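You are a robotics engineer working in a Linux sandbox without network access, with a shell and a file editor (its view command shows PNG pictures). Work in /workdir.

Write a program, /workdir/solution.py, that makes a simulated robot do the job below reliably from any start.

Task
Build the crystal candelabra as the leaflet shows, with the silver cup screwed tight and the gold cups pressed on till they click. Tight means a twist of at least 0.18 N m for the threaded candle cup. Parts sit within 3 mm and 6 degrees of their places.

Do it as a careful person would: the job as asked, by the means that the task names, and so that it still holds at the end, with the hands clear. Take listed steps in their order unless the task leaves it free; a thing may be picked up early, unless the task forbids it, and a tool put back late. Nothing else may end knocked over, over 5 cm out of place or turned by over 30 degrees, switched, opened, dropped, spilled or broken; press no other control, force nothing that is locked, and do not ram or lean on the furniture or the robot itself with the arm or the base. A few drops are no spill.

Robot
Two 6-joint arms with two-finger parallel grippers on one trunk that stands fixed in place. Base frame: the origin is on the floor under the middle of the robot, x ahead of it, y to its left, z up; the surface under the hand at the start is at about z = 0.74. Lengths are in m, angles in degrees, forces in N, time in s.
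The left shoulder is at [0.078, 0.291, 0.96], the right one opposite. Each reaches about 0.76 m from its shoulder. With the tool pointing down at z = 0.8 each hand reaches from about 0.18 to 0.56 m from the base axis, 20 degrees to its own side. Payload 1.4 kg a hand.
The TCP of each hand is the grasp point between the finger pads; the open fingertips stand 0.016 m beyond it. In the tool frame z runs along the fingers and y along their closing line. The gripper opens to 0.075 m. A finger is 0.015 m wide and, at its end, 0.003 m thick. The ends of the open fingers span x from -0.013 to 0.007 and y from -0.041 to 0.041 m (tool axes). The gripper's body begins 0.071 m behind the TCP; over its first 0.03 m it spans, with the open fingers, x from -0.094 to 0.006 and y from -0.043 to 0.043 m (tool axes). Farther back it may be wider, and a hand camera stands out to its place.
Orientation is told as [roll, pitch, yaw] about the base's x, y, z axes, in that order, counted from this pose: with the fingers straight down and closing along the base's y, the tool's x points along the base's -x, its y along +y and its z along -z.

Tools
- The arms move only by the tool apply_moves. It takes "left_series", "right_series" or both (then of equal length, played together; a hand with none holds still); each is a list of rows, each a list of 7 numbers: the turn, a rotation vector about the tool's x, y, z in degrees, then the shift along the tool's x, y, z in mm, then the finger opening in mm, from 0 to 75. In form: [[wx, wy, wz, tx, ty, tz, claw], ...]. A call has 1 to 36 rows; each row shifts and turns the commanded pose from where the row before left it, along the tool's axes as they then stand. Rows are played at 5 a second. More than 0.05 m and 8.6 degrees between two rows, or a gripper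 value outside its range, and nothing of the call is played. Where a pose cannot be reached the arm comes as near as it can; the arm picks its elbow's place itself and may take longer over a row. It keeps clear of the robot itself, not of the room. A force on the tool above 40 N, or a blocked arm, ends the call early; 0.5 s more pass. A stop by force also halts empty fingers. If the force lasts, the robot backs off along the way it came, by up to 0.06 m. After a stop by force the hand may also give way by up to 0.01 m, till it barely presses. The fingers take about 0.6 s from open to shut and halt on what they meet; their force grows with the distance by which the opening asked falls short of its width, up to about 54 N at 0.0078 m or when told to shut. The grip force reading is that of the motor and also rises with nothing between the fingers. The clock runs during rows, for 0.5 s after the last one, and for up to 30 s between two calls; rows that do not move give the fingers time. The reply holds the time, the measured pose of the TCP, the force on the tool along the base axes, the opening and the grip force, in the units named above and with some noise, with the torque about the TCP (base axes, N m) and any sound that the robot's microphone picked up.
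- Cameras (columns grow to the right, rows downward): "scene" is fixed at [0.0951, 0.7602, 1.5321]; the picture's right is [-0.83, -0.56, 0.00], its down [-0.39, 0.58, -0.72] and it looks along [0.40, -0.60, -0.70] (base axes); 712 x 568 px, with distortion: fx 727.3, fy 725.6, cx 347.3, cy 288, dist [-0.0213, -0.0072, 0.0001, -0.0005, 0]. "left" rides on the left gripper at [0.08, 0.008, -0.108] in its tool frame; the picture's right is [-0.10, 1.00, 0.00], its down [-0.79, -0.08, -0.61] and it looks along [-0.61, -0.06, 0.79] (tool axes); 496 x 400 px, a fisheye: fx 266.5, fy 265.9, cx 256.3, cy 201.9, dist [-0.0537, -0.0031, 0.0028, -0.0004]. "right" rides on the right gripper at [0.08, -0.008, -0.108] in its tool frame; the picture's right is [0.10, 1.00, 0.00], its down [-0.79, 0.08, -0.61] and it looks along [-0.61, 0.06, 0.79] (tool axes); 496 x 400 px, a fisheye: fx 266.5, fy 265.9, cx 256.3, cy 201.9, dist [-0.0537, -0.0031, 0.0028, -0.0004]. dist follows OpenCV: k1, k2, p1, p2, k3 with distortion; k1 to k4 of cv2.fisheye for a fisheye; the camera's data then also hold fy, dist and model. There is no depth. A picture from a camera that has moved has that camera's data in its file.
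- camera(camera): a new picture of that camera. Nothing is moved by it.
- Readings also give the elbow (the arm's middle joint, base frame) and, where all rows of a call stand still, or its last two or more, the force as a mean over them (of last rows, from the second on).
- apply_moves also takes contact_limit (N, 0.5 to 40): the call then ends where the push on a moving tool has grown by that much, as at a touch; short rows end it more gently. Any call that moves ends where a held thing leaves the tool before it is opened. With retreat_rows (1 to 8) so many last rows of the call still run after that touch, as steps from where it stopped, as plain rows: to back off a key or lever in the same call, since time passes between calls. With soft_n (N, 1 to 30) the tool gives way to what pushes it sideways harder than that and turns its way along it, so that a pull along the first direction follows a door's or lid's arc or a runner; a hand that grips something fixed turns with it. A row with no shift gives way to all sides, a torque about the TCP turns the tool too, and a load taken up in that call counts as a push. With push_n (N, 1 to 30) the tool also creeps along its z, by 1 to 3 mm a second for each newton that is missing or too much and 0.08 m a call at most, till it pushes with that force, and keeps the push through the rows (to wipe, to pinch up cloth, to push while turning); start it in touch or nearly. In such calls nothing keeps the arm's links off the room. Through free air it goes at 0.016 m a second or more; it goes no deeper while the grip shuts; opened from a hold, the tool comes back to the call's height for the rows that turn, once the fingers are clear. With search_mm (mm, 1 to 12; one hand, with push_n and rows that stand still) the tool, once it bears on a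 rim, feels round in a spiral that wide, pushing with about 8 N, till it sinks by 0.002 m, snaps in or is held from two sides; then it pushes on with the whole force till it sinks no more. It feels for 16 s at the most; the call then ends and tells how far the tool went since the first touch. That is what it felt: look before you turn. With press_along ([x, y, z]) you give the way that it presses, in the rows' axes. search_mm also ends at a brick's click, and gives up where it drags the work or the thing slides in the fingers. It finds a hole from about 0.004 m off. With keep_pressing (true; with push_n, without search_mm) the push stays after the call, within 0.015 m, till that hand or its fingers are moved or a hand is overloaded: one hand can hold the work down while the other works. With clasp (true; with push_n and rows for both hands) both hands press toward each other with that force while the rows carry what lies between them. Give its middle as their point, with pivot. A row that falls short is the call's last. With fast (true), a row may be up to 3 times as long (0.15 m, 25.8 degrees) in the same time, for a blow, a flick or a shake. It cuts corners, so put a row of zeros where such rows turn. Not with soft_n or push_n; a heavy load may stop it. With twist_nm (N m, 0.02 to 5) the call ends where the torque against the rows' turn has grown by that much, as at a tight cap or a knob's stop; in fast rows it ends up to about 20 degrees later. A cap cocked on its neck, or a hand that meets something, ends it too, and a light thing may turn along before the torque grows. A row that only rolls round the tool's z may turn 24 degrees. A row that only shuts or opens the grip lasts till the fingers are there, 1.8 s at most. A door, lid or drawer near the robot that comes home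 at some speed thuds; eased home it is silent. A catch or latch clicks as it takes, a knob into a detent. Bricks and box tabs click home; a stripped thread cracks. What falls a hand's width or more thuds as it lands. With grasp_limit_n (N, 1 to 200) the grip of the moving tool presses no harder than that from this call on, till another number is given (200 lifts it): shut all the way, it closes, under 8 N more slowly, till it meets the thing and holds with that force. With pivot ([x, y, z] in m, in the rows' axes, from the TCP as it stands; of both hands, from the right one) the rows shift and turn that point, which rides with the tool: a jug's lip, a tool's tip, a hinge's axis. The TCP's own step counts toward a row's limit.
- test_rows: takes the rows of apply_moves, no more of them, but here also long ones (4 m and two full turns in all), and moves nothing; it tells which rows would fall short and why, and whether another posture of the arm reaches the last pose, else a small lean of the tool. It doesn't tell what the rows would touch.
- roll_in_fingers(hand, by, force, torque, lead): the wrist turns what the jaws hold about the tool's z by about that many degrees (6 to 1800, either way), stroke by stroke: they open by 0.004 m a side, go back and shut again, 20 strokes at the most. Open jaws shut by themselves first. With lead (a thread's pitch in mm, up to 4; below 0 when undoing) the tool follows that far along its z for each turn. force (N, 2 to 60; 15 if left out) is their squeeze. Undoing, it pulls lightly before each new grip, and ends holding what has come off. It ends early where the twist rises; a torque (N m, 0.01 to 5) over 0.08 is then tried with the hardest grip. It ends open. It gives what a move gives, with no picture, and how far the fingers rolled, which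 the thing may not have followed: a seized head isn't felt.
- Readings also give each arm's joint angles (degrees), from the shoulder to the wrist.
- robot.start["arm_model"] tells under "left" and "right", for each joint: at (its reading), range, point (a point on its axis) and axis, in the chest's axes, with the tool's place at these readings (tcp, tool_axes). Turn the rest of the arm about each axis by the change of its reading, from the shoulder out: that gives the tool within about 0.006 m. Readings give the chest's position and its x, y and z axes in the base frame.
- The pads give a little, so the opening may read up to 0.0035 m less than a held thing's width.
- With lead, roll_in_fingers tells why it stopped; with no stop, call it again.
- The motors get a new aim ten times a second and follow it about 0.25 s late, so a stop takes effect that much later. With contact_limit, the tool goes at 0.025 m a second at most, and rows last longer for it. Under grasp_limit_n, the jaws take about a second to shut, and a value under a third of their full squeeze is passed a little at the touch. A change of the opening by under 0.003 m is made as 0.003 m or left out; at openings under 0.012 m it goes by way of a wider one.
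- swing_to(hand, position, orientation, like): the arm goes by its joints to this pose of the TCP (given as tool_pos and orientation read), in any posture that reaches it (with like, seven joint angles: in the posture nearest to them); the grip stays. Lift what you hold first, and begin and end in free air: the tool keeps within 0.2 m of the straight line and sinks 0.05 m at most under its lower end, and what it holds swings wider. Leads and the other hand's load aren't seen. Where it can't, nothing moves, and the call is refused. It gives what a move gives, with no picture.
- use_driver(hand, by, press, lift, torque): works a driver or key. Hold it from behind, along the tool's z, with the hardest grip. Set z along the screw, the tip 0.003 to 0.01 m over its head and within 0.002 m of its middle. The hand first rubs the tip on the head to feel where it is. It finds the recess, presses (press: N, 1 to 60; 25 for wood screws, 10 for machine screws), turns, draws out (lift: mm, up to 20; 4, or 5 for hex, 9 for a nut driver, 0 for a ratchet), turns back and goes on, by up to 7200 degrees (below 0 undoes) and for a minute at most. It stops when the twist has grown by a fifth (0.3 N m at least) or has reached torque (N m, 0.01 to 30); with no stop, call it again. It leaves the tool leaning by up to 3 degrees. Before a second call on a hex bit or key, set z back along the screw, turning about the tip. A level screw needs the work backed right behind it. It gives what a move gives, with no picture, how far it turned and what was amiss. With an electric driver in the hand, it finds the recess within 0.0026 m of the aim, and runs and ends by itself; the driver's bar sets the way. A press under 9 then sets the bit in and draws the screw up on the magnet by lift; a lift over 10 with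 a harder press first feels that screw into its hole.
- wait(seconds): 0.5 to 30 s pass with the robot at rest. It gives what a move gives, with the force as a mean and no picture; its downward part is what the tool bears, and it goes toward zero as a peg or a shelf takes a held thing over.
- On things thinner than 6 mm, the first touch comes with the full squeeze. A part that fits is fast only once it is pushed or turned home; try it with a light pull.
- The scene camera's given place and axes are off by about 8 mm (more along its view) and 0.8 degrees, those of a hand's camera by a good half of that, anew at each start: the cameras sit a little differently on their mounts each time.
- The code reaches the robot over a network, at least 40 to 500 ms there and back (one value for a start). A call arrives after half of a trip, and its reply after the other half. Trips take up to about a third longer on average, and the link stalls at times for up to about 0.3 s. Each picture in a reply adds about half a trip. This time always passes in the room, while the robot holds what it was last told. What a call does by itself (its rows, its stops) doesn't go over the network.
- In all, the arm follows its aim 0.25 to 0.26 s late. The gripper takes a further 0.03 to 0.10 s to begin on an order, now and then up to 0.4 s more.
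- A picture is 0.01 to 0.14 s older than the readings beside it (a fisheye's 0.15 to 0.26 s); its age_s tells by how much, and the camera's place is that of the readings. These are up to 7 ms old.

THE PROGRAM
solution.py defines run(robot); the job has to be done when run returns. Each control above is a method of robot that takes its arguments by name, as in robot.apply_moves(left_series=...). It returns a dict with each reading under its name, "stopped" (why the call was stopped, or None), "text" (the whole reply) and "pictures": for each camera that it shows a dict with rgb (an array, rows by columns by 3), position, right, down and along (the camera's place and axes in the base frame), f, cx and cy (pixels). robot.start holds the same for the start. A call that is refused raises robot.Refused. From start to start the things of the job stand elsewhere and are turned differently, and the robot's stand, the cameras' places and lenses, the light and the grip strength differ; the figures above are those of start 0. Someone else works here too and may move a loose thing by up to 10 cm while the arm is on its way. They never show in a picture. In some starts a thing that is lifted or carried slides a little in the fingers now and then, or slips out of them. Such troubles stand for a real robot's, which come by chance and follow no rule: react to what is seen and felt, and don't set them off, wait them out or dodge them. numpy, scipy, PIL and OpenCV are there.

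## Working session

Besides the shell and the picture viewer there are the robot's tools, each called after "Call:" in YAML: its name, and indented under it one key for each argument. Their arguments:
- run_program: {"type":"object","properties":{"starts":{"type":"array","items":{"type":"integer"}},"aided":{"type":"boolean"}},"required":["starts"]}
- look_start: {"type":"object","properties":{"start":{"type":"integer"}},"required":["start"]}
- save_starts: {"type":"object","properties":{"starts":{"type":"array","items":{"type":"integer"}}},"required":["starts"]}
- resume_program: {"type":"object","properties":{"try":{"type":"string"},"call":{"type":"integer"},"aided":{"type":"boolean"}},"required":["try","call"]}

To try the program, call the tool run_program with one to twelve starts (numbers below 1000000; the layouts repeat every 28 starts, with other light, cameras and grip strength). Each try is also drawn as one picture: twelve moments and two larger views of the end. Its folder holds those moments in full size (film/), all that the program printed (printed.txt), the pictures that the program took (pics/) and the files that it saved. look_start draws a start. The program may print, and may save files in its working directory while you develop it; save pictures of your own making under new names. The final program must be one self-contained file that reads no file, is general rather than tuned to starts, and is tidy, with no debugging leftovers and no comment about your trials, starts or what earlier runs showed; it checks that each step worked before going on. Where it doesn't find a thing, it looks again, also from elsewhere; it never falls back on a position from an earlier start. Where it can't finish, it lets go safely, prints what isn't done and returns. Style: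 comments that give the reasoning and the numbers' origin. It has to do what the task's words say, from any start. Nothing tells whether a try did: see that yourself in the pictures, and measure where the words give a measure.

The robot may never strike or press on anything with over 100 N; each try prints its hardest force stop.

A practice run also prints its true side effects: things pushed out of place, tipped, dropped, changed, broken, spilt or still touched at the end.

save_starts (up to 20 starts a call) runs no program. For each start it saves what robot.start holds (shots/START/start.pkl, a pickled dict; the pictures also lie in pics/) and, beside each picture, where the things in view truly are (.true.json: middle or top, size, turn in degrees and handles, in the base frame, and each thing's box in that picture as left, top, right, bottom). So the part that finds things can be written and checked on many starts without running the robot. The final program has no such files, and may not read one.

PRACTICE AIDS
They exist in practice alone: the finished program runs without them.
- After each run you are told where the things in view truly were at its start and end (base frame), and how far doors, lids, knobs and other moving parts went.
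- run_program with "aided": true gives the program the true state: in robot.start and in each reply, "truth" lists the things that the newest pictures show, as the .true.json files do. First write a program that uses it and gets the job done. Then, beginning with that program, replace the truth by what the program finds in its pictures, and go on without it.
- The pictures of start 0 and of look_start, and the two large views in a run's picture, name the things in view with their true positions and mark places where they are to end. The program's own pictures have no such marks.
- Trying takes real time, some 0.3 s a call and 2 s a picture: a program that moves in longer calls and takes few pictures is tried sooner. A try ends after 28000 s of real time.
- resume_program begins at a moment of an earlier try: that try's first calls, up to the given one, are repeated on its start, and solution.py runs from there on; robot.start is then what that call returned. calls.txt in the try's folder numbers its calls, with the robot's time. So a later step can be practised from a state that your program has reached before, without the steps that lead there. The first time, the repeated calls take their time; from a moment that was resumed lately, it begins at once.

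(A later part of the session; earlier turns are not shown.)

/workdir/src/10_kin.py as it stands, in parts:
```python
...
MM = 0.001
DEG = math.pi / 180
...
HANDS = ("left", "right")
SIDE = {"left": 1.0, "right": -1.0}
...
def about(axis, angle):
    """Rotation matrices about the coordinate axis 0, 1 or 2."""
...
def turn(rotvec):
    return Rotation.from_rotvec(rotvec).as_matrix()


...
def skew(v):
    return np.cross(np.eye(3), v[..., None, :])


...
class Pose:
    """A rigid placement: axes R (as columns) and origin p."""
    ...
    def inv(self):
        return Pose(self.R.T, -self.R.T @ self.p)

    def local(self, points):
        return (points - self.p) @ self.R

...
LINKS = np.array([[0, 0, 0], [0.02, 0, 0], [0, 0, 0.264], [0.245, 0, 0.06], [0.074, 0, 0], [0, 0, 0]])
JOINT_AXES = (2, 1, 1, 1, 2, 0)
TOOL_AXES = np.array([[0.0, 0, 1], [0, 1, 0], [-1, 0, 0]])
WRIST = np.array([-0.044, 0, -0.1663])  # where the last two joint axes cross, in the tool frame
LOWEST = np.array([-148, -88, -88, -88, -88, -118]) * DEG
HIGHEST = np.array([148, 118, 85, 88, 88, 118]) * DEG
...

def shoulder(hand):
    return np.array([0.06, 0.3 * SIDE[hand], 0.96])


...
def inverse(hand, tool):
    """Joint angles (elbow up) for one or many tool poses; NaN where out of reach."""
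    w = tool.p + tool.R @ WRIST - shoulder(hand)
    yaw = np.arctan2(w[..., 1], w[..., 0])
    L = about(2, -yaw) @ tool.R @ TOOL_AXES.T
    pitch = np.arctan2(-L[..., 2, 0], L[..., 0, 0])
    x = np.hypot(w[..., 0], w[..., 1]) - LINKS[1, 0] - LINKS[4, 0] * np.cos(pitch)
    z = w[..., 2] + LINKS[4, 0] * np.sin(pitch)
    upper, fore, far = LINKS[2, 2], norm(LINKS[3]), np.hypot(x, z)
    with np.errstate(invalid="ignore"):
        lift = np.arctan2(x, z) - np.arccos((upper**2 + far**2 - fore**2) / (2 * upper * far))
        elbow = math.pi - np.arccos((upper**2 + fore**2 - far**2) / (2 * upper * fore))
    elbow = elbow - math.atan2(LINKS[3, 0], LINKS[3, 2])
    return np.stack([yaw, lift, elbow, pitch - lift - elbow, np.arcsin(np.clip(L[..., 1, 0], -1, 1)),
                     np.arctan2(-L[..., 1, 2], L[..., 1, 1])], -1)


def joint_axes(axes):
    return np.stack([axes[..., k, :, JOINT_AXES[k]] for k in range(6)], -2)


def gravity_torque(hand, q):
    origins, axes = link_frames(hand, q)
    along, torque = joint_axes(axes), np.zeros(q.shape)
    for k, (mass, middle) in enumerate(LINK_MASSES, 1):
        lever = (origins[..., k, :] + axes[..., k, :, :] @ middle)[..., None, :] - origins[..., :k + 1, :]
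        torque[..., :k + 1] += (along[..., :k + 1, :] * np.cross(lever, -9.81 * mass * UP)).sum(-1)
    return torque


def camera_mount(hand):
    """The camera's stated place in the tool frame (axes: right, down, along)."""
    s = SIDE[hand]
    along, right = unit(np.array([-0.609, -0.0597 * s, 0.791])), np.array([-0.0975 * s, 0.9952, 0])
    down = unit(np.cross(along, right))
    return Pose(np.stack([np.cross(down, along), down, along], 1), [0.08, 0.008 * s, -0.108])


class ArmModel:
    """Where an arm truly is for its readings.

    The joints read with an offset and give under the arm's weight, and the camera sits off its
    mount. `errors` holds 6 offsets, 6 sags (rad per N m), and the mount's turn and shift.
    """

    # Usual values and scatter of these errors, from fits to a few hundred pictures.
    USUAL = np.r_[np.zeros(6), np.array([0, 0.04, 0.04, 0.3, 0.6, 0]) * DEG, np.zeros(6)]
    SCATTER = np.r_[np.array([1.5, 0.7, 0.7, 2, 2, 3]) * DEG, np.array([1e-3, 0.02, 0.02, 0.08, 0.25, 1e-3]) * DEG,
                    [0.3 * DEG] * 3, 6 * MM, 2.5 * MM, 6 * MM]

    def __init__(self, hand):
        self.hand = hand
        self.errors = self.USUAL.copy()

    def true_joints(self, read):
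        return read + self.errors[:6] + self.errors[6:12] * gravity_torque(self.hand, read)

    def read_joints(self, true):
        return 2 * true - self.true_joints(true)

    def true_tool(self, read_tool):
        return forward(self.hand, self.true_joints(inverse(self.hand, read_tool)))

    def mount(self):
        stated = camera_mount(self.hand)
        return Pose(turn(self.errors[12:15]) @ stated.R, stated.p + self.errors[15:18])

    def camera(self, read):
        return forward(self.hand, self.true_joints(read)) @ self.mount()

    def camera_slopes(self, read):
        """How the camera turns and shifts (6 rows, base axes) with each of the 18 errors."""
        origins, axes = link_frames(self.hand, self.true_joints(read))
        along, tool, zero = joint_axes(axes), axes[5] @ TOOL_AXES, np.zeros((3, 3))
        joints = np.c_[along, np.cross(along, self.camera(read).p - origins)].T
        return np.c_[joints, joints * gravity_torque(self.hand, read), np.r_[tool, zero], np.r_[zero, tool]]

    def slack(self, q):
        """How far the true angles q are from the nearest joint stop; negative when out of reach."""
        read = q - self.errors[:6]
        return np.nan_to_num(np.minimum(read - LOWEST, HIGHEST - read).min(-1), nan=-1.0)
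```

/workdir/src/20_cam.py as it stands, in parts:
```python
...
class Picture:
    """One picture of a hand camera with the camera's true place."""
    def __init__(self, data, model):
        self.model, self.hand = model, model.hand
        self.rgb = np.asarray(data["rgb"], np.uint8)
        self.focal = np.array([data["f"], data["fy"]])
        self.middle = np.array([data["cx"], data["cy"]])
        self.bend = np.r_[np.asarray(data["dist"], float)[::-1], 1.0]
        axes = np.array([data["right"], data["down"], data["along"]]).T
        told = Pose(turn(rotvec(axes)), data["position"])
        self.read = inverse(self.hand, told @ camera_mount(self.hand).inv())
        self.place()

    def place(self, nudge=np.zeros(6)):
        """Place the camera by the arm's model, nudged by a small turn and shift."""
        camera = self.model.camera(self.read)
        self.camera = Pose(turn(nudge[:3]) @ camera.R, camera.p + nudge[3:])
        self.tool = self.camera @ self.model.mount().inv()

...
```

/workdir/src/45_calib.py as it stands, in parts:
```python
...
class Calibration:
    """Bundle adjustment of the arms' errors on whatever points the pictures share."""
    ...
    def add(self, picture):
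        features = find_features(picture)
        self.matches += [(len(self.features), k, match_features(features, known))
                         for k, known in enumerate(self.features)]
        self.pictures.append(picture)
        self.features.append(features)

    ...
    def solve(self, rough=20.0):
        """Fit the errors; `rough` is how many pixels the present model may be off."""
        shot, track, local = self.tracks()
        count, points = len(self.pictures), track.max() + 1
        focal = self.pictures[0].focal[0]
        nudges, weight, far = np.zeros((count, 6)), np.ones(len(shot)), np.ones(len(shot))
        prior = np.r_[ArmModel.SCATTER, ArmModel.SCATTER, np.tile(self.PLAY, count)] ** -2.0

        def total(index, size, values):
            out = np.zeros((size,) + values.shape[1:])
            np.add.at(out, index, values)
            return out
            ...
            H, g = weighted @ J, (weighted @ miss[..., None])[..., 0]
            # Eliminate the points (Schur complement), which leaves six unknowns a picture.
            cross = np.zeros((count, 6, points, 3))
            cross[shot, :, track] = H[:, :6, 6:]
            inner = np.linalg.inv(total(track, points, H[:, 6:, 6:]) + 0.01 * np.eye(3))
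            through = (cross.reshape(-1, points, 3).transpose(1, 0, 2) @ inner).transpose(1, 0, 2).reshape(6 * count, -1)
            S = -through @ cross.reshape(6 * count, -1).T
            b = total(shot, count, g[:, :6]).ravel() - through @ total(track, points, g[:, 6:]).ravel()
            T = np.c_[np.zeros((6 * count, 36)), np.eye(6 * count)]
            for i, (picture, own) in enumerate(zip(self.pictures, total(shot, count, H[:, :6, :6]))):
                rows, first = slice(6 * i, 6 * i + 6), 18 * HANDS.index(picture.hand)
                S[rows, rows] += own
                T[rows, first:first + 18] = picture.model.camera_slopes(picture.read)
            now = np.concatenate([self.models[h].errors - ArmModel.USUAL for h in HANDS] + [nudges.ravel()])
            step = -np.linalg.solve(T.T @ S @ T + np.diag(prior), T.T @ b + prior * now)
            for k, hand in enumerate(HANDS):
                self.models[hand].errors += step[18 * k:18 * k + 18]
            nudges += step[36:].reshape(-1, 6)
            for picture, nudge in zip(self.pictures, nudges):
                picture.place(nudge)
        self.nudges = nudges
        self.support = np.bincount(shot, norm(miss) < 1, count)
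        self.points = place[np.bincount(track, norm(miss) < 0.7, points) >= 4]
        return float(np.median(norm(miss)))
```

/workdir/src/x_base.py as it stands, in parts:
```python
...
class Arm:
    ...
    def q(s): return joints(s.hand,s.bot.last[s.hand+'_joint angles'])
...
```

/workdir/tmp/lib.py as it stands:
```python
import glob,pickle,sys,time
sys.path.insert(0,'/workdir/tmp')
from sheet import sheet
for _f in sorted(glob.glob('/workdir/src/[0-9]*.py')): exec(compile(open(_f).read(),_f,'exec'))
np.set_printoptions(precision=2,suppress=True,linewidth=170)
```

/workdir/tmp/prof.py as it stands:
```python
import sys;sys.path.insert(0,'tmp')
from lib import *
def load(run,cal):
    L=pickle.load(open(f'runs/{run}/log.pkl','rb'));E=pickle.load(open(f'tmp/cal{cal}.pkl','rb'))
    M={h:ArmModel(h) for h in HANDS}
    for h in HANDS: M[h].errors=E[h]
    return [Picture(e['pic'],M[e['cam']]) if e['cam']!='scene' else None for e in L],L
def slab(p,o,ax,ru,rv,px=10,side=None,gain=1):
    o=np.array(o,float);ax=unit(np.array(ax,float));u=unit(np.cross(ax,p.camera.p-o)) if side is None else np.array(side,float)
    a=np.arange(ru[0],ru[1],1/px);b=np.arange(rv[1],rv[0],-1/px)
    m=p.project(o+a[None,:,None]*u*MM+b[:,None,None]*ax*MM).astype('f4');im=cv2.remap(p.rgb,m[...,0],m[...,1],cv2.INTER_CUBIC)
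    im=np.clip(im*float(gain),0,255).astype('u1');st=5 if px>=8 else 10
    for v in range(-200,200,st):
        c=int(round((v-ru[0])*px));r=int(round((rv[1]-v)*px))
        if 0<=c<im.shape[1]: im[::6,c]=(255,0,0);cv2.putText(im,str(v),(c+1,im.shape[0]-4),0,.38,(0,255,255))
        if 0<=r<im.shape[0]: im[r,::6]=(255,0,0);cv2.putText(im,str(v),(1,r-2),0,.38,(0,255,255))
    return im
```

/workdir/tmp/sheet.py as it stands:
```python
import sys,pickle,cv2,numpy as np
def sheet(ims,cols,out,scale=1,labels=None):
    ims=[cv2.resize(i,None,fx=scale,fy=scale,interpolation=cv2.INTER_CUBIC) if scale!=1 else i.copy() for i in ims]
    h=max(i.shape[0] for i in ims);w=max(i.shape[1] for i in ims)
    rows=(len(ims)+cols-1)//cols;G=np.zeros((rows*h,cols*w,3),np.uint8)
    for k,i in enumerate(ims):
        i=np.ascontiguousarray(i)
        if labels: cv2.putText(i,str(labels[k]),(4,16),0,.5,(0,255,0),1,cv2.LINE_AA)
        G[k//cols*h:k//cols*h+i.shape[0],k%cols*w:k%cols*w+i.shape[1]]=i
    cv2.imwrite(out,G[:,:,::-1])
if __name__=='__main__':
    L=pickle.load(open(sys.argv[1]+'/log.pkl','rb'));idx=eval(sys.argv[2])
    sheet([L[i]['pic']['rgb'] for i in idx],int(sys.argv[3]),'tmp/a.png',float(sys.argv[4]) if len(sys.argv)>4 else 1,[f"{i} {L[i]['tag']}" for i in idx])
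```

```bash
cd /workdir; python3 - <<'E'
s=open('src/10_kin.py').read()
a=s.index('def shoulder(hand)');b=s.index('def joint_axes')
s=s[:a]+'''def stated_base(hand):
    """The arm's first axis, at the height of its shoulder."""
    return Pose(np.eye(3), [0.06, 0.3 * SIDE[hand], 0.96])


def link_frames(base, q):
    """Origins (..., 6, 3) and axes (..., 6, 3, 3) of the links at joint angles q (..., 6)."""
    R, p = base.R, base.p + np.zeros(q.shape[:-1] + (3,))
    origins, axes = [], []
    for k in range(6):
        p = p + R @ LINKS[k]
        R = R @ about(JOINT_AXES[k], q[..., k])
        origins.append(p)
        axes.append(R)
    return np.stack(origins, -2), np.stack(axes, -3)


def forward(base, q):
    origins, axes = link_frames(base, q)
    R = axes[..., 5, :, :] @ TOOL_AXES
    return Pose(R, origins[..., 5, :] - R @ WRIST)


def inverse(base, tool):
    """Joint angles (elbow up) for one or many tool poses; NaN where out of reach."""
    w = base.local(tool.p + tool.R @ WRIST)
    yaw = np.arctan2(w[..., 1], w[..., 0])
    L = about(2, -yaw) @ base.R.T @ tool.R @ TOOL_AXES.T
'''+s[s.index('    pitch = np.arctan2(-L'):b]+s[b:]
s=s.replace('''def gravity_torque(hand, q):
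    origins, axes = link_frames(hand, q)''','''def gravity_torque(base, q):
    origins, axes = link_frames(base, q)''')
s=s[:s.index('class ArmModel')]+'''class ArmModel:
    """Where an arm truly is for its readings.

    The joints read with an offset and give under the arm's weight, the camera sits off its mount
    and the arm off its stand. `errors` holds 6 offsets, 6 sags (rad per N m), the mount's turn
    and shift, and the stand's turn and shift.
    """

    # Usual values and scatter of these errors, from fits to a few hundred pictures.
    USUAL = np.r_[np.zeros(6), np.array([0, 0.035, 0.04, 0.3, 0.8, 0]) * DEG, np.zeros(12)]
    SCATTER = np.r_[np.array([0.5, 0.5, 0.5, 2, 2, 3]) * DEG, np.array([1e-3, 0.01, 0.01, 0.05, 0.2, 1e-3]) * DEG,
                    [0.3 * DEG] * 3, 6 * MM, 2.5 * MM, 6 * MM, [0.3 * DEG] * 3, [5 * MM] * 3]

    def __init__(self, hand):
        self.hand, self.stated = hand, stated_base(hand)
        self.set(self.USUAL.copy())

    def set(self, errors):
        mount = camera_mount(self.hand)
        self.errors = errors
        self.mount = Pose(turn(errors[12:15]) @ mount.R, mount.p + errors[15:18])
        self.base = Pose(turn(errors[18:21]), self.stated.p + errors[21:24])

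    def true_joints(self, read):
        return read + self.errors[:6] + self.errors[6:12] * gravity_torque(self.base, read)

    def true_tool(self, read_tool):
        return forward(self.base, self.true_joints(inverse(self.stated, read_tool)))

    def read_tool(self, true_joints):
        read = true_joints
        for _ in range(2):
            read = read + true_joints - self.true_joints(read)
        return forward(self.stated, read)

    def camera(self, read):
        return forward(self.base, self.true_joints(read)) @ self.mount

    def camera_slopes(self, read):
        """How the camera turns and shifts (6 rows, base axes) with each of the errors."""
        origins, axes = link_frames(self.base, self.true_joints(read))
        along, tool, eye = joint_axes(axes), axes[5] @ TOOL_AXES, self.camera(read).p
        joints = np.c_[along, np.cross(along, eye - origins)].T
        zero, one = np.zeros((3, 3)), np.eye(3)
        return np.c_[joints, joints * gravity_torque(self.base, read), np.r_[tool, zero], np.r_[zero, tool],
                     np.r_[one, -skew(eye - self.base.p)], np.r_[zero, one]]

    def slack(self, q):
        """How far the true angles q are from the nearest joint stop; negative when out of reach."""
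        read = q - self.errors[:6]
        return np.nan_to_num(np.minimum(read - LOWEST, HIGHEST - read).min(-1), nan=-1.0)


'''
open('src/10_kin.py','w').write(s)
s=open('src/20_cam.py').read().replace('inverse(self.hand, told','inverse(model.stated, told').replace('self.model.mount().inv()','self.model.mount.inv()');open('src/20_cam.py','w').write(s)
s=open('src/45_calib.py').read()
s=s.replace('np.zeros((6 * count, 36))','np.zeros((6 * count, 2 * each))').replace('18 * HANDS.index','each * HANDS.index').replace('first:first + 18]','first:first + each]')
s=s.replace('self.models[hand].errors += step[18 * k:18 * k + 18]','self.models[hand].set(self.models[hand].errors + step[each * k:each * (k + 1)])').replace('step[36:]','step[2 * each:]')
s=s.replace('count, points = len(self.pictures), track.max() + 1','count, points, each = len(self.pictures), track.max() + 1, len(ArmModel.USUAL)')
open('src/45_calib.py','w').write(s)
E
cat > tmp/t.py <<'E'
from lib import *
for s in (0,1,14):
    L=[e for e in pickle.load(open(f'runs/005_start{s}/log.pkl','rb')) if e['tag']=='cal']
    masks={h:cv2.erode((np.percentile(np.array([e['pic']['rgb'].max(2) for e in L if e['cam']==h]),75,axis=0)>85).astype('u1'),np.ones((5,5),'u1')) for h in HANDS}
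    M={h:ArmModel(h) for h in HANDS};c=Calibration(M);t=time.time()
    for i in range(0,88,2):
        p=Picture(L[i]['pic'],M[L[i]['cam']]);p.free=masks[p.hand];c.add(p)
    t1=time.time();e=c.solve();print(s,'err',round(e,3),'nudge',c.nudges.std(0)/np.r_[[DEG]*3,[MM]*3])
    for h in HANDS: print('  ',M[h].errors/np.r_[[DEG]*15,[MM]*3,[DEG]*3,[MM]*3])
    pickle.dump({h:M[h].errors for h in HANDS},open(f'tmp/cal{s}.pkl','wb'))
    X=c.points;X=X[(X[:,0]>.22)&(X[:,0]<.75)];print(np.histogram(X[:,2],np.arange(.73,.761,.001))[0])
E
python3 tmp/t.py; sed -i 's/M\[h\].errors=E\[h\]/M[h].set(E[h])/' tmp/prof.py
```

```text
0 err 0.275 nudge [0.04 0.05 0.11 0.06 0.1  0.05]
   [-0.44  0.24  0.07 -2.45 -0.26  0.88 -0.    0.04  0.04  0.27  1.1   0.   -0.09  0.22 -0.09 -3.47  3.09  0.89 -0.13  0.07 -0.16 -5.73 -0.56  1.49]
   [-0.15  0.37 -0.13  2.24 -1.75 -0.91  0.    0.04  0.04  0.34  0.65  0.    0.27  0.14  0.03 -2.51 -1.15 -2.62  0.08 -0.06 -0.05  5.73  0.56 -1.49]
[ 0  1  0  2  3  0  6  6  8 19  8 10  9  9 10 16 16 11 14 13 13 11 16  9 11  2  6  7 12  6  5]
1 err 0.273 nudge [0.05 0.05 0.11 0.06 0.12 0.04]
   [ -0.52   0.77  -0.34   0.7    2.22  -1.36  -0.     0.04   0.04   0.3    1.13   0.    -0.17  -0.19  -0.01 -13.51  -0.23   8.31  -0.15   0.18  -0.19  -2.93   0.94   0.64]
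   [ 0.21  1.   -0.08  1.75 -0.89  3.57  0.    0.04  0.04  0.31  0.88 -0.    0.17  0.12  0.02  3.97  0.32 -4.11  0.12 -0.17  0.07  2.92 -0.94 -0.64]
[ 3  1  0  5  7  1  6  3 10  3 10 10 14  7  8 10  9  8  6  9  7  7  9  8  4  9 10  6  8  9  8]
14 err 0.28 nudge [0.05 0.04 0.11 0.06 0.11 0.05]
   [-0.    0.25 -0.24  2.14  0.85 -2.81 -0.    0.03  0.04  0.34  0.9  -0.   -0.4  -0.16 -0.02  2.89 -0.32 -6.93  0.06  0.32 -0.    2.8  -2.17 -1.21]
   [ 0.29  0.75  0.15  0.33 -0.94 -5.24  0.    0.04  0.04  0.29  1.06 -0.   -0.17 -0.37 -0.05  6.19 -0.08 -7.47 -0.02 -0.32  0.1  -2.8   2.17  1.21]
[ 3  1  1  3  3  2  6  8  9  9 13  5  3  7  9 10 12 12 10  7  8  5 10  7  5  6  6  8  9 10  5]
```

```bash
cd /workdir && ls -la . src tmp runs && wc -l src/*.py
```

```text
.:
total 44
drwxr-xr-x  8 agent agent 4096 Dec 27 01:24 .
drwxr-xr-x 22 root  root  4096 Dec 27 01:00 ..
drwxr-xr-x  2 agent agent 4096 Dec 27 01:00 pics
drwxr-xr-x  8 agent agent 4096 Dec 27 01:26 runs
drwxr-xr-x 30 agent agent 4096 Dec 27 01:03 shots
-rw-r--r--  1 agent agent 5753 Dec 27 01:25 solution.py
drwxr-xr-x  2 agent agent 4096 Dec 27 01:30 src
drwxr-xr-x  3 agent agent 4096 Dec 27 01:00 start0
drwxr-xr-x  2 agent agent 4096 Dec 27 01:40 tmp

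runs:
total 32
drwxr-xr-x 8 agent agent 4096 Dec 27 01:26 .
drwxr-xr-x 8 agent agent 4096 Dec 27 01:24 ..
drwxr-xr-x 4 agent agent 4096 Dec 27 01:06 003_start0
drwxr-xr-x 4 agent agent 4096 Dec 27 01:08 004_start0
drwxr-xr-x 4 agent agent 4096 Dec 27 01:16 005_start0
drwxr-xr-x 4 agent agent 4096 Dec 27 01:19 005_start1
drwxr-xr-x 4 agent agent 4096 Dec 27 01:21 005_start14
drwxr-xr-x 4 agent agent 4096 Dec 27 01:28 006_start0

src:
total 40
drwxr-xr-x 2 agent agent 4096 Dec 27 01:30 .
drwxr-xr-x 8 agent agent 4096 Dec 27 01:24 ..
-rw-r--r-- 1 agent agent  161 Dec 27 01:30 00_head.py
-rw-r--r-- 1 agent agent 8928 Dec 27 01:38 10_kin.py
-rw-r--r-- 1 agent agent 2247 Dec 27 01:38 20_cam.py
-rw-r--r-- 1 agent agent 6561 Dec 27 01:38 45_calib.py
-rw-r--r-- 1 agent agent 3833 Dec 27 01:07 x_base.py

tmp:
total 24424
drwxr-xr-x 2 agent agent    4096 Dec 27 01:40 .
drwxr-xr-x 8 agent agent    4096 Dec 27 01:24 ..
-rw-r--r-- 1 agent agent 1762800 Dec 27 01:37 a.png
-rw-r--r-- 1 agent agent 1201143 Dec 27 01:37 b.png
-rw-r--r-- 1 agent agent     581 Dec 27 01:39 cal0.pkl
-rw-r--r-- 1 agent agent     581 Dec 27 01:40 cal1.pkl
-rw-r--r-- 1 agent agent     581 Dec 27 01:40 cal14.pkl
-rw-r--r-- 1 agent agent    1692 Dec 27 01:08 camm.py
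-rw-r--r-- 1 agent agent    1565 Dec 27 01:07 e2.py
-rw-r--r-- 1 agent agent    1580 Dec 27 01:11 e3.py
-rw-r--r-- 1 agent agent    1920 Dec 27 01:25 e4.py
-rw-r--r-- 1 agent agent    3512 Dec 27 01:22 errm.py
-rw-r--r-- 1 agent agent 2283304 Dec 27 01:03 g0.png
-rw-r--r-- 1 agent agent 2438750 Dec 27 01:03 g12.png
-rw-r--r-- 1 agent agent 2422033 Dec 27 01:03 g16.png
-rw-r--r-- 1 agent agent 2437111 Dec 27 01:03 g20.png
-rw-r--r-- 1 agent agent 2298948 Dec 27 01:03 g24.png
-rw-r--r-- 1 agent agent 2383708 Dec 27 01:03 g4.png
-rw-r--r-- 1 agent agent 2414497 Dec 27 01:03 g8.png
-rw-r--r-- 1 agent agent    1187 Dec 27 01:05 kin0.py
-rw-r--r-- 1 agent agent    1002 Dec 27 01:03 lay.py
-rw-r--r-- 1 agent agent     243 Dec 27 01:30 lib.py
-rw-r--r-- 1 agent agent    1086 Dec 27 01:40 prof.py
-rw-r--r-- 1 agent agent    4438 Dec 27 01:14 sfm.py
-rw-r--r-- 1 agent agent     844 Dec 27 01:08 sheet.py
-rw-r--r-- 1 agent agent     828 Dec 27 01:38 t.py
-rw-r--r-- 1 agent agent 2636608 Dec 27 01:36 vox0.npy
-rw-r--r-- 1 agent agent 2636608 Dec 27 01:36 vox75.npy
    8 src/00_head.py
  235 src/10_kin.py
   49 src/20_cam.py
  115 src/45_calib.py
   78 src/x_base.py
  485 total
```

```bash
cd /workdir && cat src/00_head.py src/10_kin.py src/20_cam.py src/45_calib.py
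```

```text
import math

import cv2
import numpy as np
from scipy import ndimage
from scipy.spatial import ConvexHull, cKDTree
from scipy.spatial.transform import Rotation

# ======================================================================================
# Small helpers. Lengths are metres and angles radians unless a name says otherwise.
# ======================================================================================

MM = 0.001
DEG = math.pi / 180
TABLE = 0.74
UP = np.array([0.0, 0.0, 1.0])
HANDS = ("left", "right")
SIDE = {"left": 1.0, "right": -1.0}
OTHER = {"left": "right", "right": "left"}


class Trouble(Exception):
    """A step did not work out; the caller may look again and retry."""


def norm(v):
    return np.linalg.norm(v, axis=-1)


def unit(v):
    return v / np.maximum(norm(v), 1e-12)[..., None]


def wrap(angle, period=2 * math.pi):
    return (angle + period / 2) % period - period / 2


def flat(angle):
    """The level unit vector with this heading."""
    return np.stack([np.cos(angle), np.sin(angle), np.zeros_like(angle)], -1)


def about(axis, angle):
    """Rotation matrices about the coordinate axis 0, 1 or 2."""
    c, s = np.cos(angle), np.sin(angle)
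    i, j = (axis + 1) % 3, (axis + 2) % 3
    R = np.zeros(np.shape(angle) + (3, 3))
    R[..., axis, axis] = 1
    R[..., i, i], R[..., i, j], R[..., j, i], R[..., j, j] = c, -s, s, c
    return R


def turn(rotvec):
    return Rotation.from_rotvec(rotvec).as_matrix()


def rotvec(R):
    return Rotation.from_matrix(R).as_rotvec()


def skew(v):
    return np.cross(np.eye(3), v[..., None, :])


def swing(a, b):
    """The smallest rotation that takes the unit vector a to b."""
    axis = np.cross(a, b)
    return turn(unit(axis) * math.atan2(norm(axis), a @ b))


def angle_between(a, b):
    return np.arctan2(norm(np.cross(a, b)), (a * b).sum(-1))


def attitude(heading, lean, bank=0.0):
    """Tool axes: fingers leaning from straight down toward a heading, banked about them."""
    return about(2, heading) @ about(1, math.pi - np.asarray(lean)) @ about(2, bank)


class Pose:
    """A rigid placement: axes R (as columns) and origin p."""

    def __init__(self, R, p):
        self.R, self.p = np.asarray(R, float), np.asarray(p, float)

    def __matmul__(self, other):
        if isinstance(other, Pose):
            return Pose(self.R @ other.R, self.p + self.R @ other.p)
        return self.p + np.asarray(other) @ self.R.T

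    def inv(self):
        return Pose(self.R.T, -self.R.T @ self.p)

    def local(self, points):
        return (points - self.p) @ self.R

    def shifted(self, shift):
        return Pose(self.R, self.p + shift)

    def turned(self, R, pivot):
        return Pose(R @ self.R, pivot + R @ (self.p - pivot))

    def toward(self, other, share):
        R = turn(rotvec(other.R @ self.R.T) * share) @ self.R
        return Pose(R, self.p + (other.p - self.p) * share)

    @property
    def axis(self):
        return self.R[:, 2]


# ======================================================================================
# The arms. The link lengths are those of robot.start["arm_model"], turned back to the
# posture with the upper arm upright and the forearm and fingers pointing ahead; the six
# angles here count from that posture, with the same signs for both arms.
# ======================================================================================

LINKS = np.array([[0, 0, 0], [0.02, 0, 0], [0, 0, 0.264], [0.245, 0, 0.06], [0.074, 0, 0], [0, 0, 0]])
JOINT_AXES = (2, 1, 1, 1, 2, 0)
TOOL_AXES = np.array([[0.0, 0, 1], [0, 1, 0], [-1, 0, 0]])
WRIST = np.array([-0.044, 0, -0.1663])  # where the last two joint axes cross, in the tool frame
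LOWEST = np.array([-148, -88, -88, -88, -88, -118]) * DEG
HIGHEST = np.array([148, 118, 85, 88, 88, 118]) * DEG
# Rough mass (kg) and its middle for the links from the upper arm on. They only shape the sag,
# whose size the calibration finds.
LINK_MASSES = ((1.5, (0, 0, 0.13)), (1.0, (0.125, 0, 0.05)), (0.45, (0.055, 0, 0.04)),
               (0.4, (0.035, 0, 0)), (0.65, (0.065, 0, 0)))


def stated_base(hand):
    """The arm's first axis, at the height of its shoulder."""
    return Pose(np.eye(3), [0.06, 0.3 * SIDE[hand], 0.96])


def link_frames(base, q):
    """Origins (..., 6, 3) and axes (..., 6, 3, 3) of the links at joint angles q (..., 6)."""
    R, p = base.R, base.p + np.zeros(q.shape[:-1] + (3,))
    origins, axes = [], []
    for k in range(6):
        p = p + R @ LINKS[k]
        R = R @ about(JOINT_AXES[k], q[..., k])
        origins.append(p)
        axes.append(R)
    return np.stack(origins, -2), np.stack(axes, -3)


def forward(base, q):
    origins, axes = link_frames(base, q)
    R = axes[..., 5, :, :] @ TOOL_AXES
    return Pose(R, origins[..., 5, :] - R @ WRIST)


def inverse(base, tool):
    """Joint angles (elbow up) for one or many tool poses; NaN where out of reach."""
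    w = base.local(tool.p + tool.R @ WRIST)
    yaw = np.arctan2(w[..., 1], w[..., 0])
    L = about(2, -yaw) @ base.R.T @ tool.R @ TOOL_AXES.T
    pitch = np.arctan2(-L[..., 2, 0], L[..., 0, 0])
    x = np.hypot(w[..., 0], w[..., 1]) - LINKS[1, 0] - LINKS[4, 0] * np.cos(pitch)
    z = w[..., 2] + LINKS[4, 0] * np.sin(pitch)
    upper, fore, far = LINKS[2, 2], norm(LINKS[3]), np.hypot(x, z)
    with np.errstate(invalid="ignore"):
        lift = np.arctan2(x, z) - np.arccos((upper**2 + far**2 - fore**2) / (2 * upper * far))
        elbow = math.pi - np.arccos((upper**2 + fore**2 - far**2) / (2 * upper * fore))
    elbow = elbow - math.atan2(LINKS[3, 0], LINKS[3, 2])
    return np.stack([yaw, lift, elbow, pitch - lift - elbow, np.arcsin(np.clip(L[..., 1, 0], -1, 1)),
                     np.arctan2(-L[..., 1, 2], L[..., 1, 1])], -1)


def joint_axes(axes):
    return np.stack([axes[..., k, :, JOINT_AXES[k]] for k in range(6)], -2)


def gravity_torque(base, q):
    origins, axes = link_frames(base, q)
    along, torque = joint_axes(axes), np.zeros(q.shape)
    for k, (mass, middle) in enumerate(LINK_MASSES, 1):
        lever = (origins[..., k, :] + axes[..., k, :, :] @ middle)[..., None, :] - origins[..., :k + 1, :]
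        torque[..., :k + 1] += (along[..., :k + 1, :] * np.cross(lever, -9.81 * mass * UP)).sum(-1)
    return torque


def camera_mount(hand):
    """The camera's stated place in the tool frame (axes: right, down, along)."""
    s = SIDE[hand]
    along, right = unit(np.array([-0.609, -0.0597 * s, 0.791])), np.array([-0.0975 * s, 0.9952, 0])
    down = unit(np.cross(along, right))
    return Pose(np.stack([np.cross(down, along), down, along], 1), [0.08, 0.008 * s, -0.108])


class ArmModel:
    """Where an arm truly is for its readings.

    The joints read with an offset and give under the arm's weight, the camera sits off its mount
    and the arm off its stand. `errors` holds 6 offsets, 6 sags (rad per N m), the mount's turn
    and shift, and the stand's turn and shift.
    """

    # Usual values and scatter of these errors, from fits to a few hundred pictures.
    USUAL = np.r_[np.zeros(6), np.array([0, 0.035, 0.04, 0.3, 0.8, 0]) * DEG, np.zeros(12)]
    SCATTER = np.r_[np.array([0.5, 0.5, 0.5, 2, 2, 3]) * DEG, np.array([1e-3, 0.01, 0.01, 0.05, 0.2, 1e-3]) * DEG,
                    [0.3 * DEG] * 3, 6 * MM, 2.5 * MM, 6 * MM, [0.3 * DEG] * 3, [5 * MM] * 3]

    def __init__(self, hand):
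        self.hand, self.stated = hand, stated_base(hand)
        self.set(self.USUAL.copy())

    def set(self, errors):
        mount = camera_mount(self.hand)
        self.errors = errors
        self.mount = Pose(turn(errors[12:15]) @ mount.R, mount.p + errors[15:18])
        self.base = Pose(turn(errors[18:21]), self.stated.p + errors[21:24])

    def true_joints(self, read):
        return read + self.errors[:6] + self.errors[6:12] * gravity_torque(self.base, read)

    def true_tool(self, read_tool):
        return forward(self.base, self.true_joints(inverse(self.stated, read_tool)))

    def read_tool(self, true_joints):
        read = true_joints
        for _ in range(2):
            read = read + true_joints - self.true_joints(read)
        return forward(self.stated, read)

    def camera(self, read):
        return forward(self.base, self.true_joints(read)) @ self.mount

    def camera_slopes(self, read):
        """How the camera turns and shifts (6 rows, base axes) with each of the errors."""
        origins, axes = link_frames(self.base, self.true_joints(read))
        along, tool, eye = joint_axes(axes), axes[5] @ TOOL_AXES, self.camera(read).p
        joints = np.c_[along, np.cross(along, eye - origins)].T
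        zero, one = np.zeros((3, 3)), np.eye(3)
        return np.c_[joints, joints * gravity_torque(self.base, read), np.r_[tool, zero], np.r_[zero, tool],
                     np.r_[one, -skew(eye - self.base.p)], np.r_[zero, one]]

    def slack(self, q):
        """How far the true angles q are from the nearest joint stop; negative when out of reach."""
        read = q - self.errors[:6]
        return np.nan_to_num(np.minimum(read - LOWEST, HIGHEST - read).min(-1), nan=-1.0)


# ======================================================================================
# Pictures, and the calibration of both arms from them
# ======================================================================================

class Picture:
    """One picture of a hand camera with the camera's true place."""

    def __init__(self, data, model):
        self.model, self.hand = model, model.hand
        self.rgb = np.asarray(data["rgb"], np.uint8)
        self.focal = np.array([data["f"], data["fy"]])
        self.middle = np.array([data["cx"], data["cy"]])
        self.bend = np.r_[np.asarray(data["dist"], float)[::-1], 1.0]
        axes = np.array([data["right"], data["down"], data["along"]]).T
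        told = Pose(turn(rotvec(axes)), data["position"])
        self.read = inverse(model.stated, told @ camera_mount(self.hand).inv())
        self.place()

    def place(self, nudge=np.zeros(6)):
        """Place the camera by the arm's model, nudged by a small turn and shift."""
        camera = self.model.camera(self.read)
        self.camera = Pose(turn(nudge[:3]) @ camera.R, camera.p + nudge[3:])
        self.tool = self.camera @ self.model.mount.inv()

    def pixels(self, local):
        """Pixels of points given in the camera's own axes (OpenCV's fisheye model)."""
        off = np.hypot(local[..., 0], local[..., 1])
        theta = np.arctan2(off, local[..., 2])
        reach = theta * np.polyval(self.bend, np.minimum(theta, 1.4) ** 2) / np.maximum(off, 1e-9)
        return self.middle + self.focal * local[..., :2] * reach[..., None]

    def project(self, points):
        return self.pixels(self.camera.local(points))

    def local_rays(self, pixels):
        xy = (pixels - self.middle) / self.focal
        theta = reach = np.maximum(norm(xy), 1e-9)
        for _ in range(8):
            theta = reach / np.polyval(self.bend, theta**2)
        return np.concatenate([xy * (np.sin(theta) / reach)[..., None], np.cos(theta)[..., None]], -1)

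    def rays(self, pixels):
        return self.local_rays(pixels) @ self.camera.R.T

    def on_level(self, pixels, z):
        rays = self.rays(pixels)
        return self.camera.p + rays * ((z - self.camera.p[2]) / np.minimum(rays[..., 2], -1e-3))[..., None]


def find_features(picture):
    """SIFT points off the gripper, as rays in the camera's axes and unit descriptors."""
    grey = cv2.cvtColor(picture.rgb, cv2.COLOR_RGB2GRAY)
    mask = cv2.erode(picture.free.astype(np.uint8), np.ones((9, 9), np.uint8))
    points, looks = cv2.SIFT_create(contrastThreshold=0.02).detectAndCompute(grey, mask)
    if len(points) < 2:
        return np.zeros((0, 3)), np.zeros((0, 128), np.float32)
    # Large blobs shift with the viewpoint. OpenCV's SIFT reads a quarter pixel too far.
    small = np.array([p.size < 6 for p in points])
    rays = picture.local_rays(np.array([p.pt for p in points]) - 0.25)
    return rays[small], np.sqrt(looks / looks.sum(1, keepdims=True))[small]


def match_features(a, b):
    """Index pairs that choose each other clearly and agree on one relative camera pose."""
    (rays_a, looks_a), (rays_b, looks_b) = a, b
    none = np.zeros((0, 2), int)
    if min(len(rays_a), len(rays_b)) < 15:
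        return none
    alike = looks_a @ looks_b.T
    best = alike.argmax(1)
    second, first = (1 - np.partition(alike, -2, axis=1)[:, -2:]).T
    i = np.nonzero((alike.argmax(0)[best] == np.arange(len(best))) & (first < 0.64 * second))[0]
    if len(i) < 15:
        return none
    u, v = rays_a[i], rays_b[best[i]]
    _, good = cv2.findEssentialMat(u[:, :2] / u[:, 2:], v[:, :2] / v[:, 2:], np.eye(3), cv2.RANSAC, 0.999, 0.004)
    return none if good is None or good.sum() < 15 else np.c_[i, best[i]][good[:, 0] > 0]


class Calibration:
    """Bundle adjustment of the arms' errors on whatever points the pictures share."""

    # What the model leaves unexplained in a single picture (play in the joints).
    PLAY = np.r_[[0.07 * DEG] * 3, [0.15 * MM] * 3]

    def __init__(self, models):
        self.models, self.pictures, self.features, self.matches = models, [], [], []

    def add(self, picture):
        features = find_features(picture)
        self.matches += [(len(self.features), k, match_features(features, known))
                         for k, known in enumerate(self.features)]
        self.pictures.append(picture)
        self.features.append(features)

    def tracks(self):
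        """Chains of matched points, one per picture at most, as (picture, track, ray) arrays."""
        chain = {}
        for i, k, pairs in sorted(self.matches, key=lambda m: -len(m[2])):
            for a, b in pairs.tolist():
                one, two = chain.setdefault((i, a), {i: a}), chain.setdefault((k, b), {k: b})
                if one is not two and not one.keys() & two.keys():
                    one.update(two)
                    chain.update({seen: one for seen in two.items()})
        chains = [c for c in {id(c): c for c in chain.values()}.values() if len(c) >= 3]
        seen = [(i, n, self.features[i][0][a]) for n, c in enumerate(chains) for i, a in c.items()]
        if len(chains) < 100:
            raise Trouble("the pictures share too few points to calibrate the arms")
        return [np.array(column) for column in zip(*seen)]

    def solve(self, rough=20.0):
        """Fit the errors; `rough` is how many pixels the present model may be off."""
        shot, track, local = self.tracks()
        count, points, each = len(self.pictures), track.max() + 1, len(ArmModel.USUAL)
        focal = self.pictures[0].focal[0]
        nudges, weight, far = np.zeros((count, 6)), np.ones(len(shot)), np.ones(len(shot))
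        prior = np.r_[ArmModel.SCATTER, ArmModel.SCATTER, np.tile(self.PLAY, count)] ** -2.0

        def total(index, size, values):
            out = np.zeros((size,) + values.shape[1:])
            np.add.at(out, index, values)
            return out

        # The tolerance shrinks step by step, so that wrong matches drop out as the model improves.
        for tolerance in np.r_[np.geomspace(rough, 0.7, 14), [0.7] * 4]:
            eye = np.array([p.camera.p for p in self.pictures])[shot]
            ray = np.einsum("nij,nj->ni", np.array([p.camera.R for p in self.pictures])[shot], local)
            for _ in range(2):
                across = (np.eye(3) - ray[:, :, None] * ray[:, None]) * (weight / far**2)[:, None, None]
                place = np.linalg.solve(total(track, points, across) + 1e-9 * np.eye(3),
                                        total(track, points, across @ eye[..., None]))[..., 0]
                far = np.maximum(norm(place[track] - eye), 0.1)
            to = unit(place[track] - eye)
            miss = (to - ray) * focal
            weight = (1 + (norm(miss) / tolerance) ** 2) ** -2.0 * (far > 0.1) + 1e-6
            by_point = (np.eye(3) - to[:, :, None] * to[:, None]) * (focal / far)[:, None, None]
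            J = np.concatenate([skew(ray) * focal, -by_point, by_point], 2)
            weighted = J.transpose(0, 2, 1) * (weight * 2 / tolerance**2)[:, None, None]
            H, g = weighted @ J, (weighted @ miss[..., None])[..., 0]
            # Eliminate the points (Schur complement), which leaves six unknowns a picture.
            cross = np.zeros((count, 6, points, 3))
            cross[shot, :, track] = H[:, :6, 6:]
            inner = np.linalg.inv(total(track, points, H[:, 6:, 6:]) + 0.01 * np.eye(3))
            through = (cross.reshape(-1, points, 3).transpose(1, 0, 2) @ inner).transpose(1, 0, 2).reshape(6 * count, -1)
            S = -through @ cross.reshape(6 * count, -1).T
            b = total(shot, count, g[:, :6]).ravel() - through @ total(track, points, g[:, 6:]).ravel()
            T = np.c_[np.zeros((6 * count, 2 * each)), np.eye(6 * count)]
            for i, (picture, own) in enumerate(zip(self.pictures, total(shot, count, H[:, :6, :6]))):
                rows, first = slice(6 * i, 6 * i + 6), each * HANDS.index(picture.hand)
                S[rows, rows] += own
                T[rows, first:first + each] = picture.model.camera_slopes(picture.read)
            now = np.concatenate([self.models[h].errors - ArmModel.USUAL for h in HANDS] + [nudges.ravel()])
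            step = -np.linalg.solve(T.T @ S @ T + np.diag(prior), T.T @ b + prior * now)
            for k, hand in enumerate(HANDS):
                self.models[hand].set(self.models[hand].errors + step[each * k:each * (k + 1)])
            nudges += step[2 * each:].reshape(-1, 6)
            for picture, nudge in zip(self.pictures, nudges):
                picture.place(nudge)
        self.nudges = nudges
        self.support = np.bincount(shot, norm(miss) < 1, count)
        self.points = place[np.bincount(track, norm(miss) < 0.7, points) >= 4]
        return float(np.median(norm(miss)))
```

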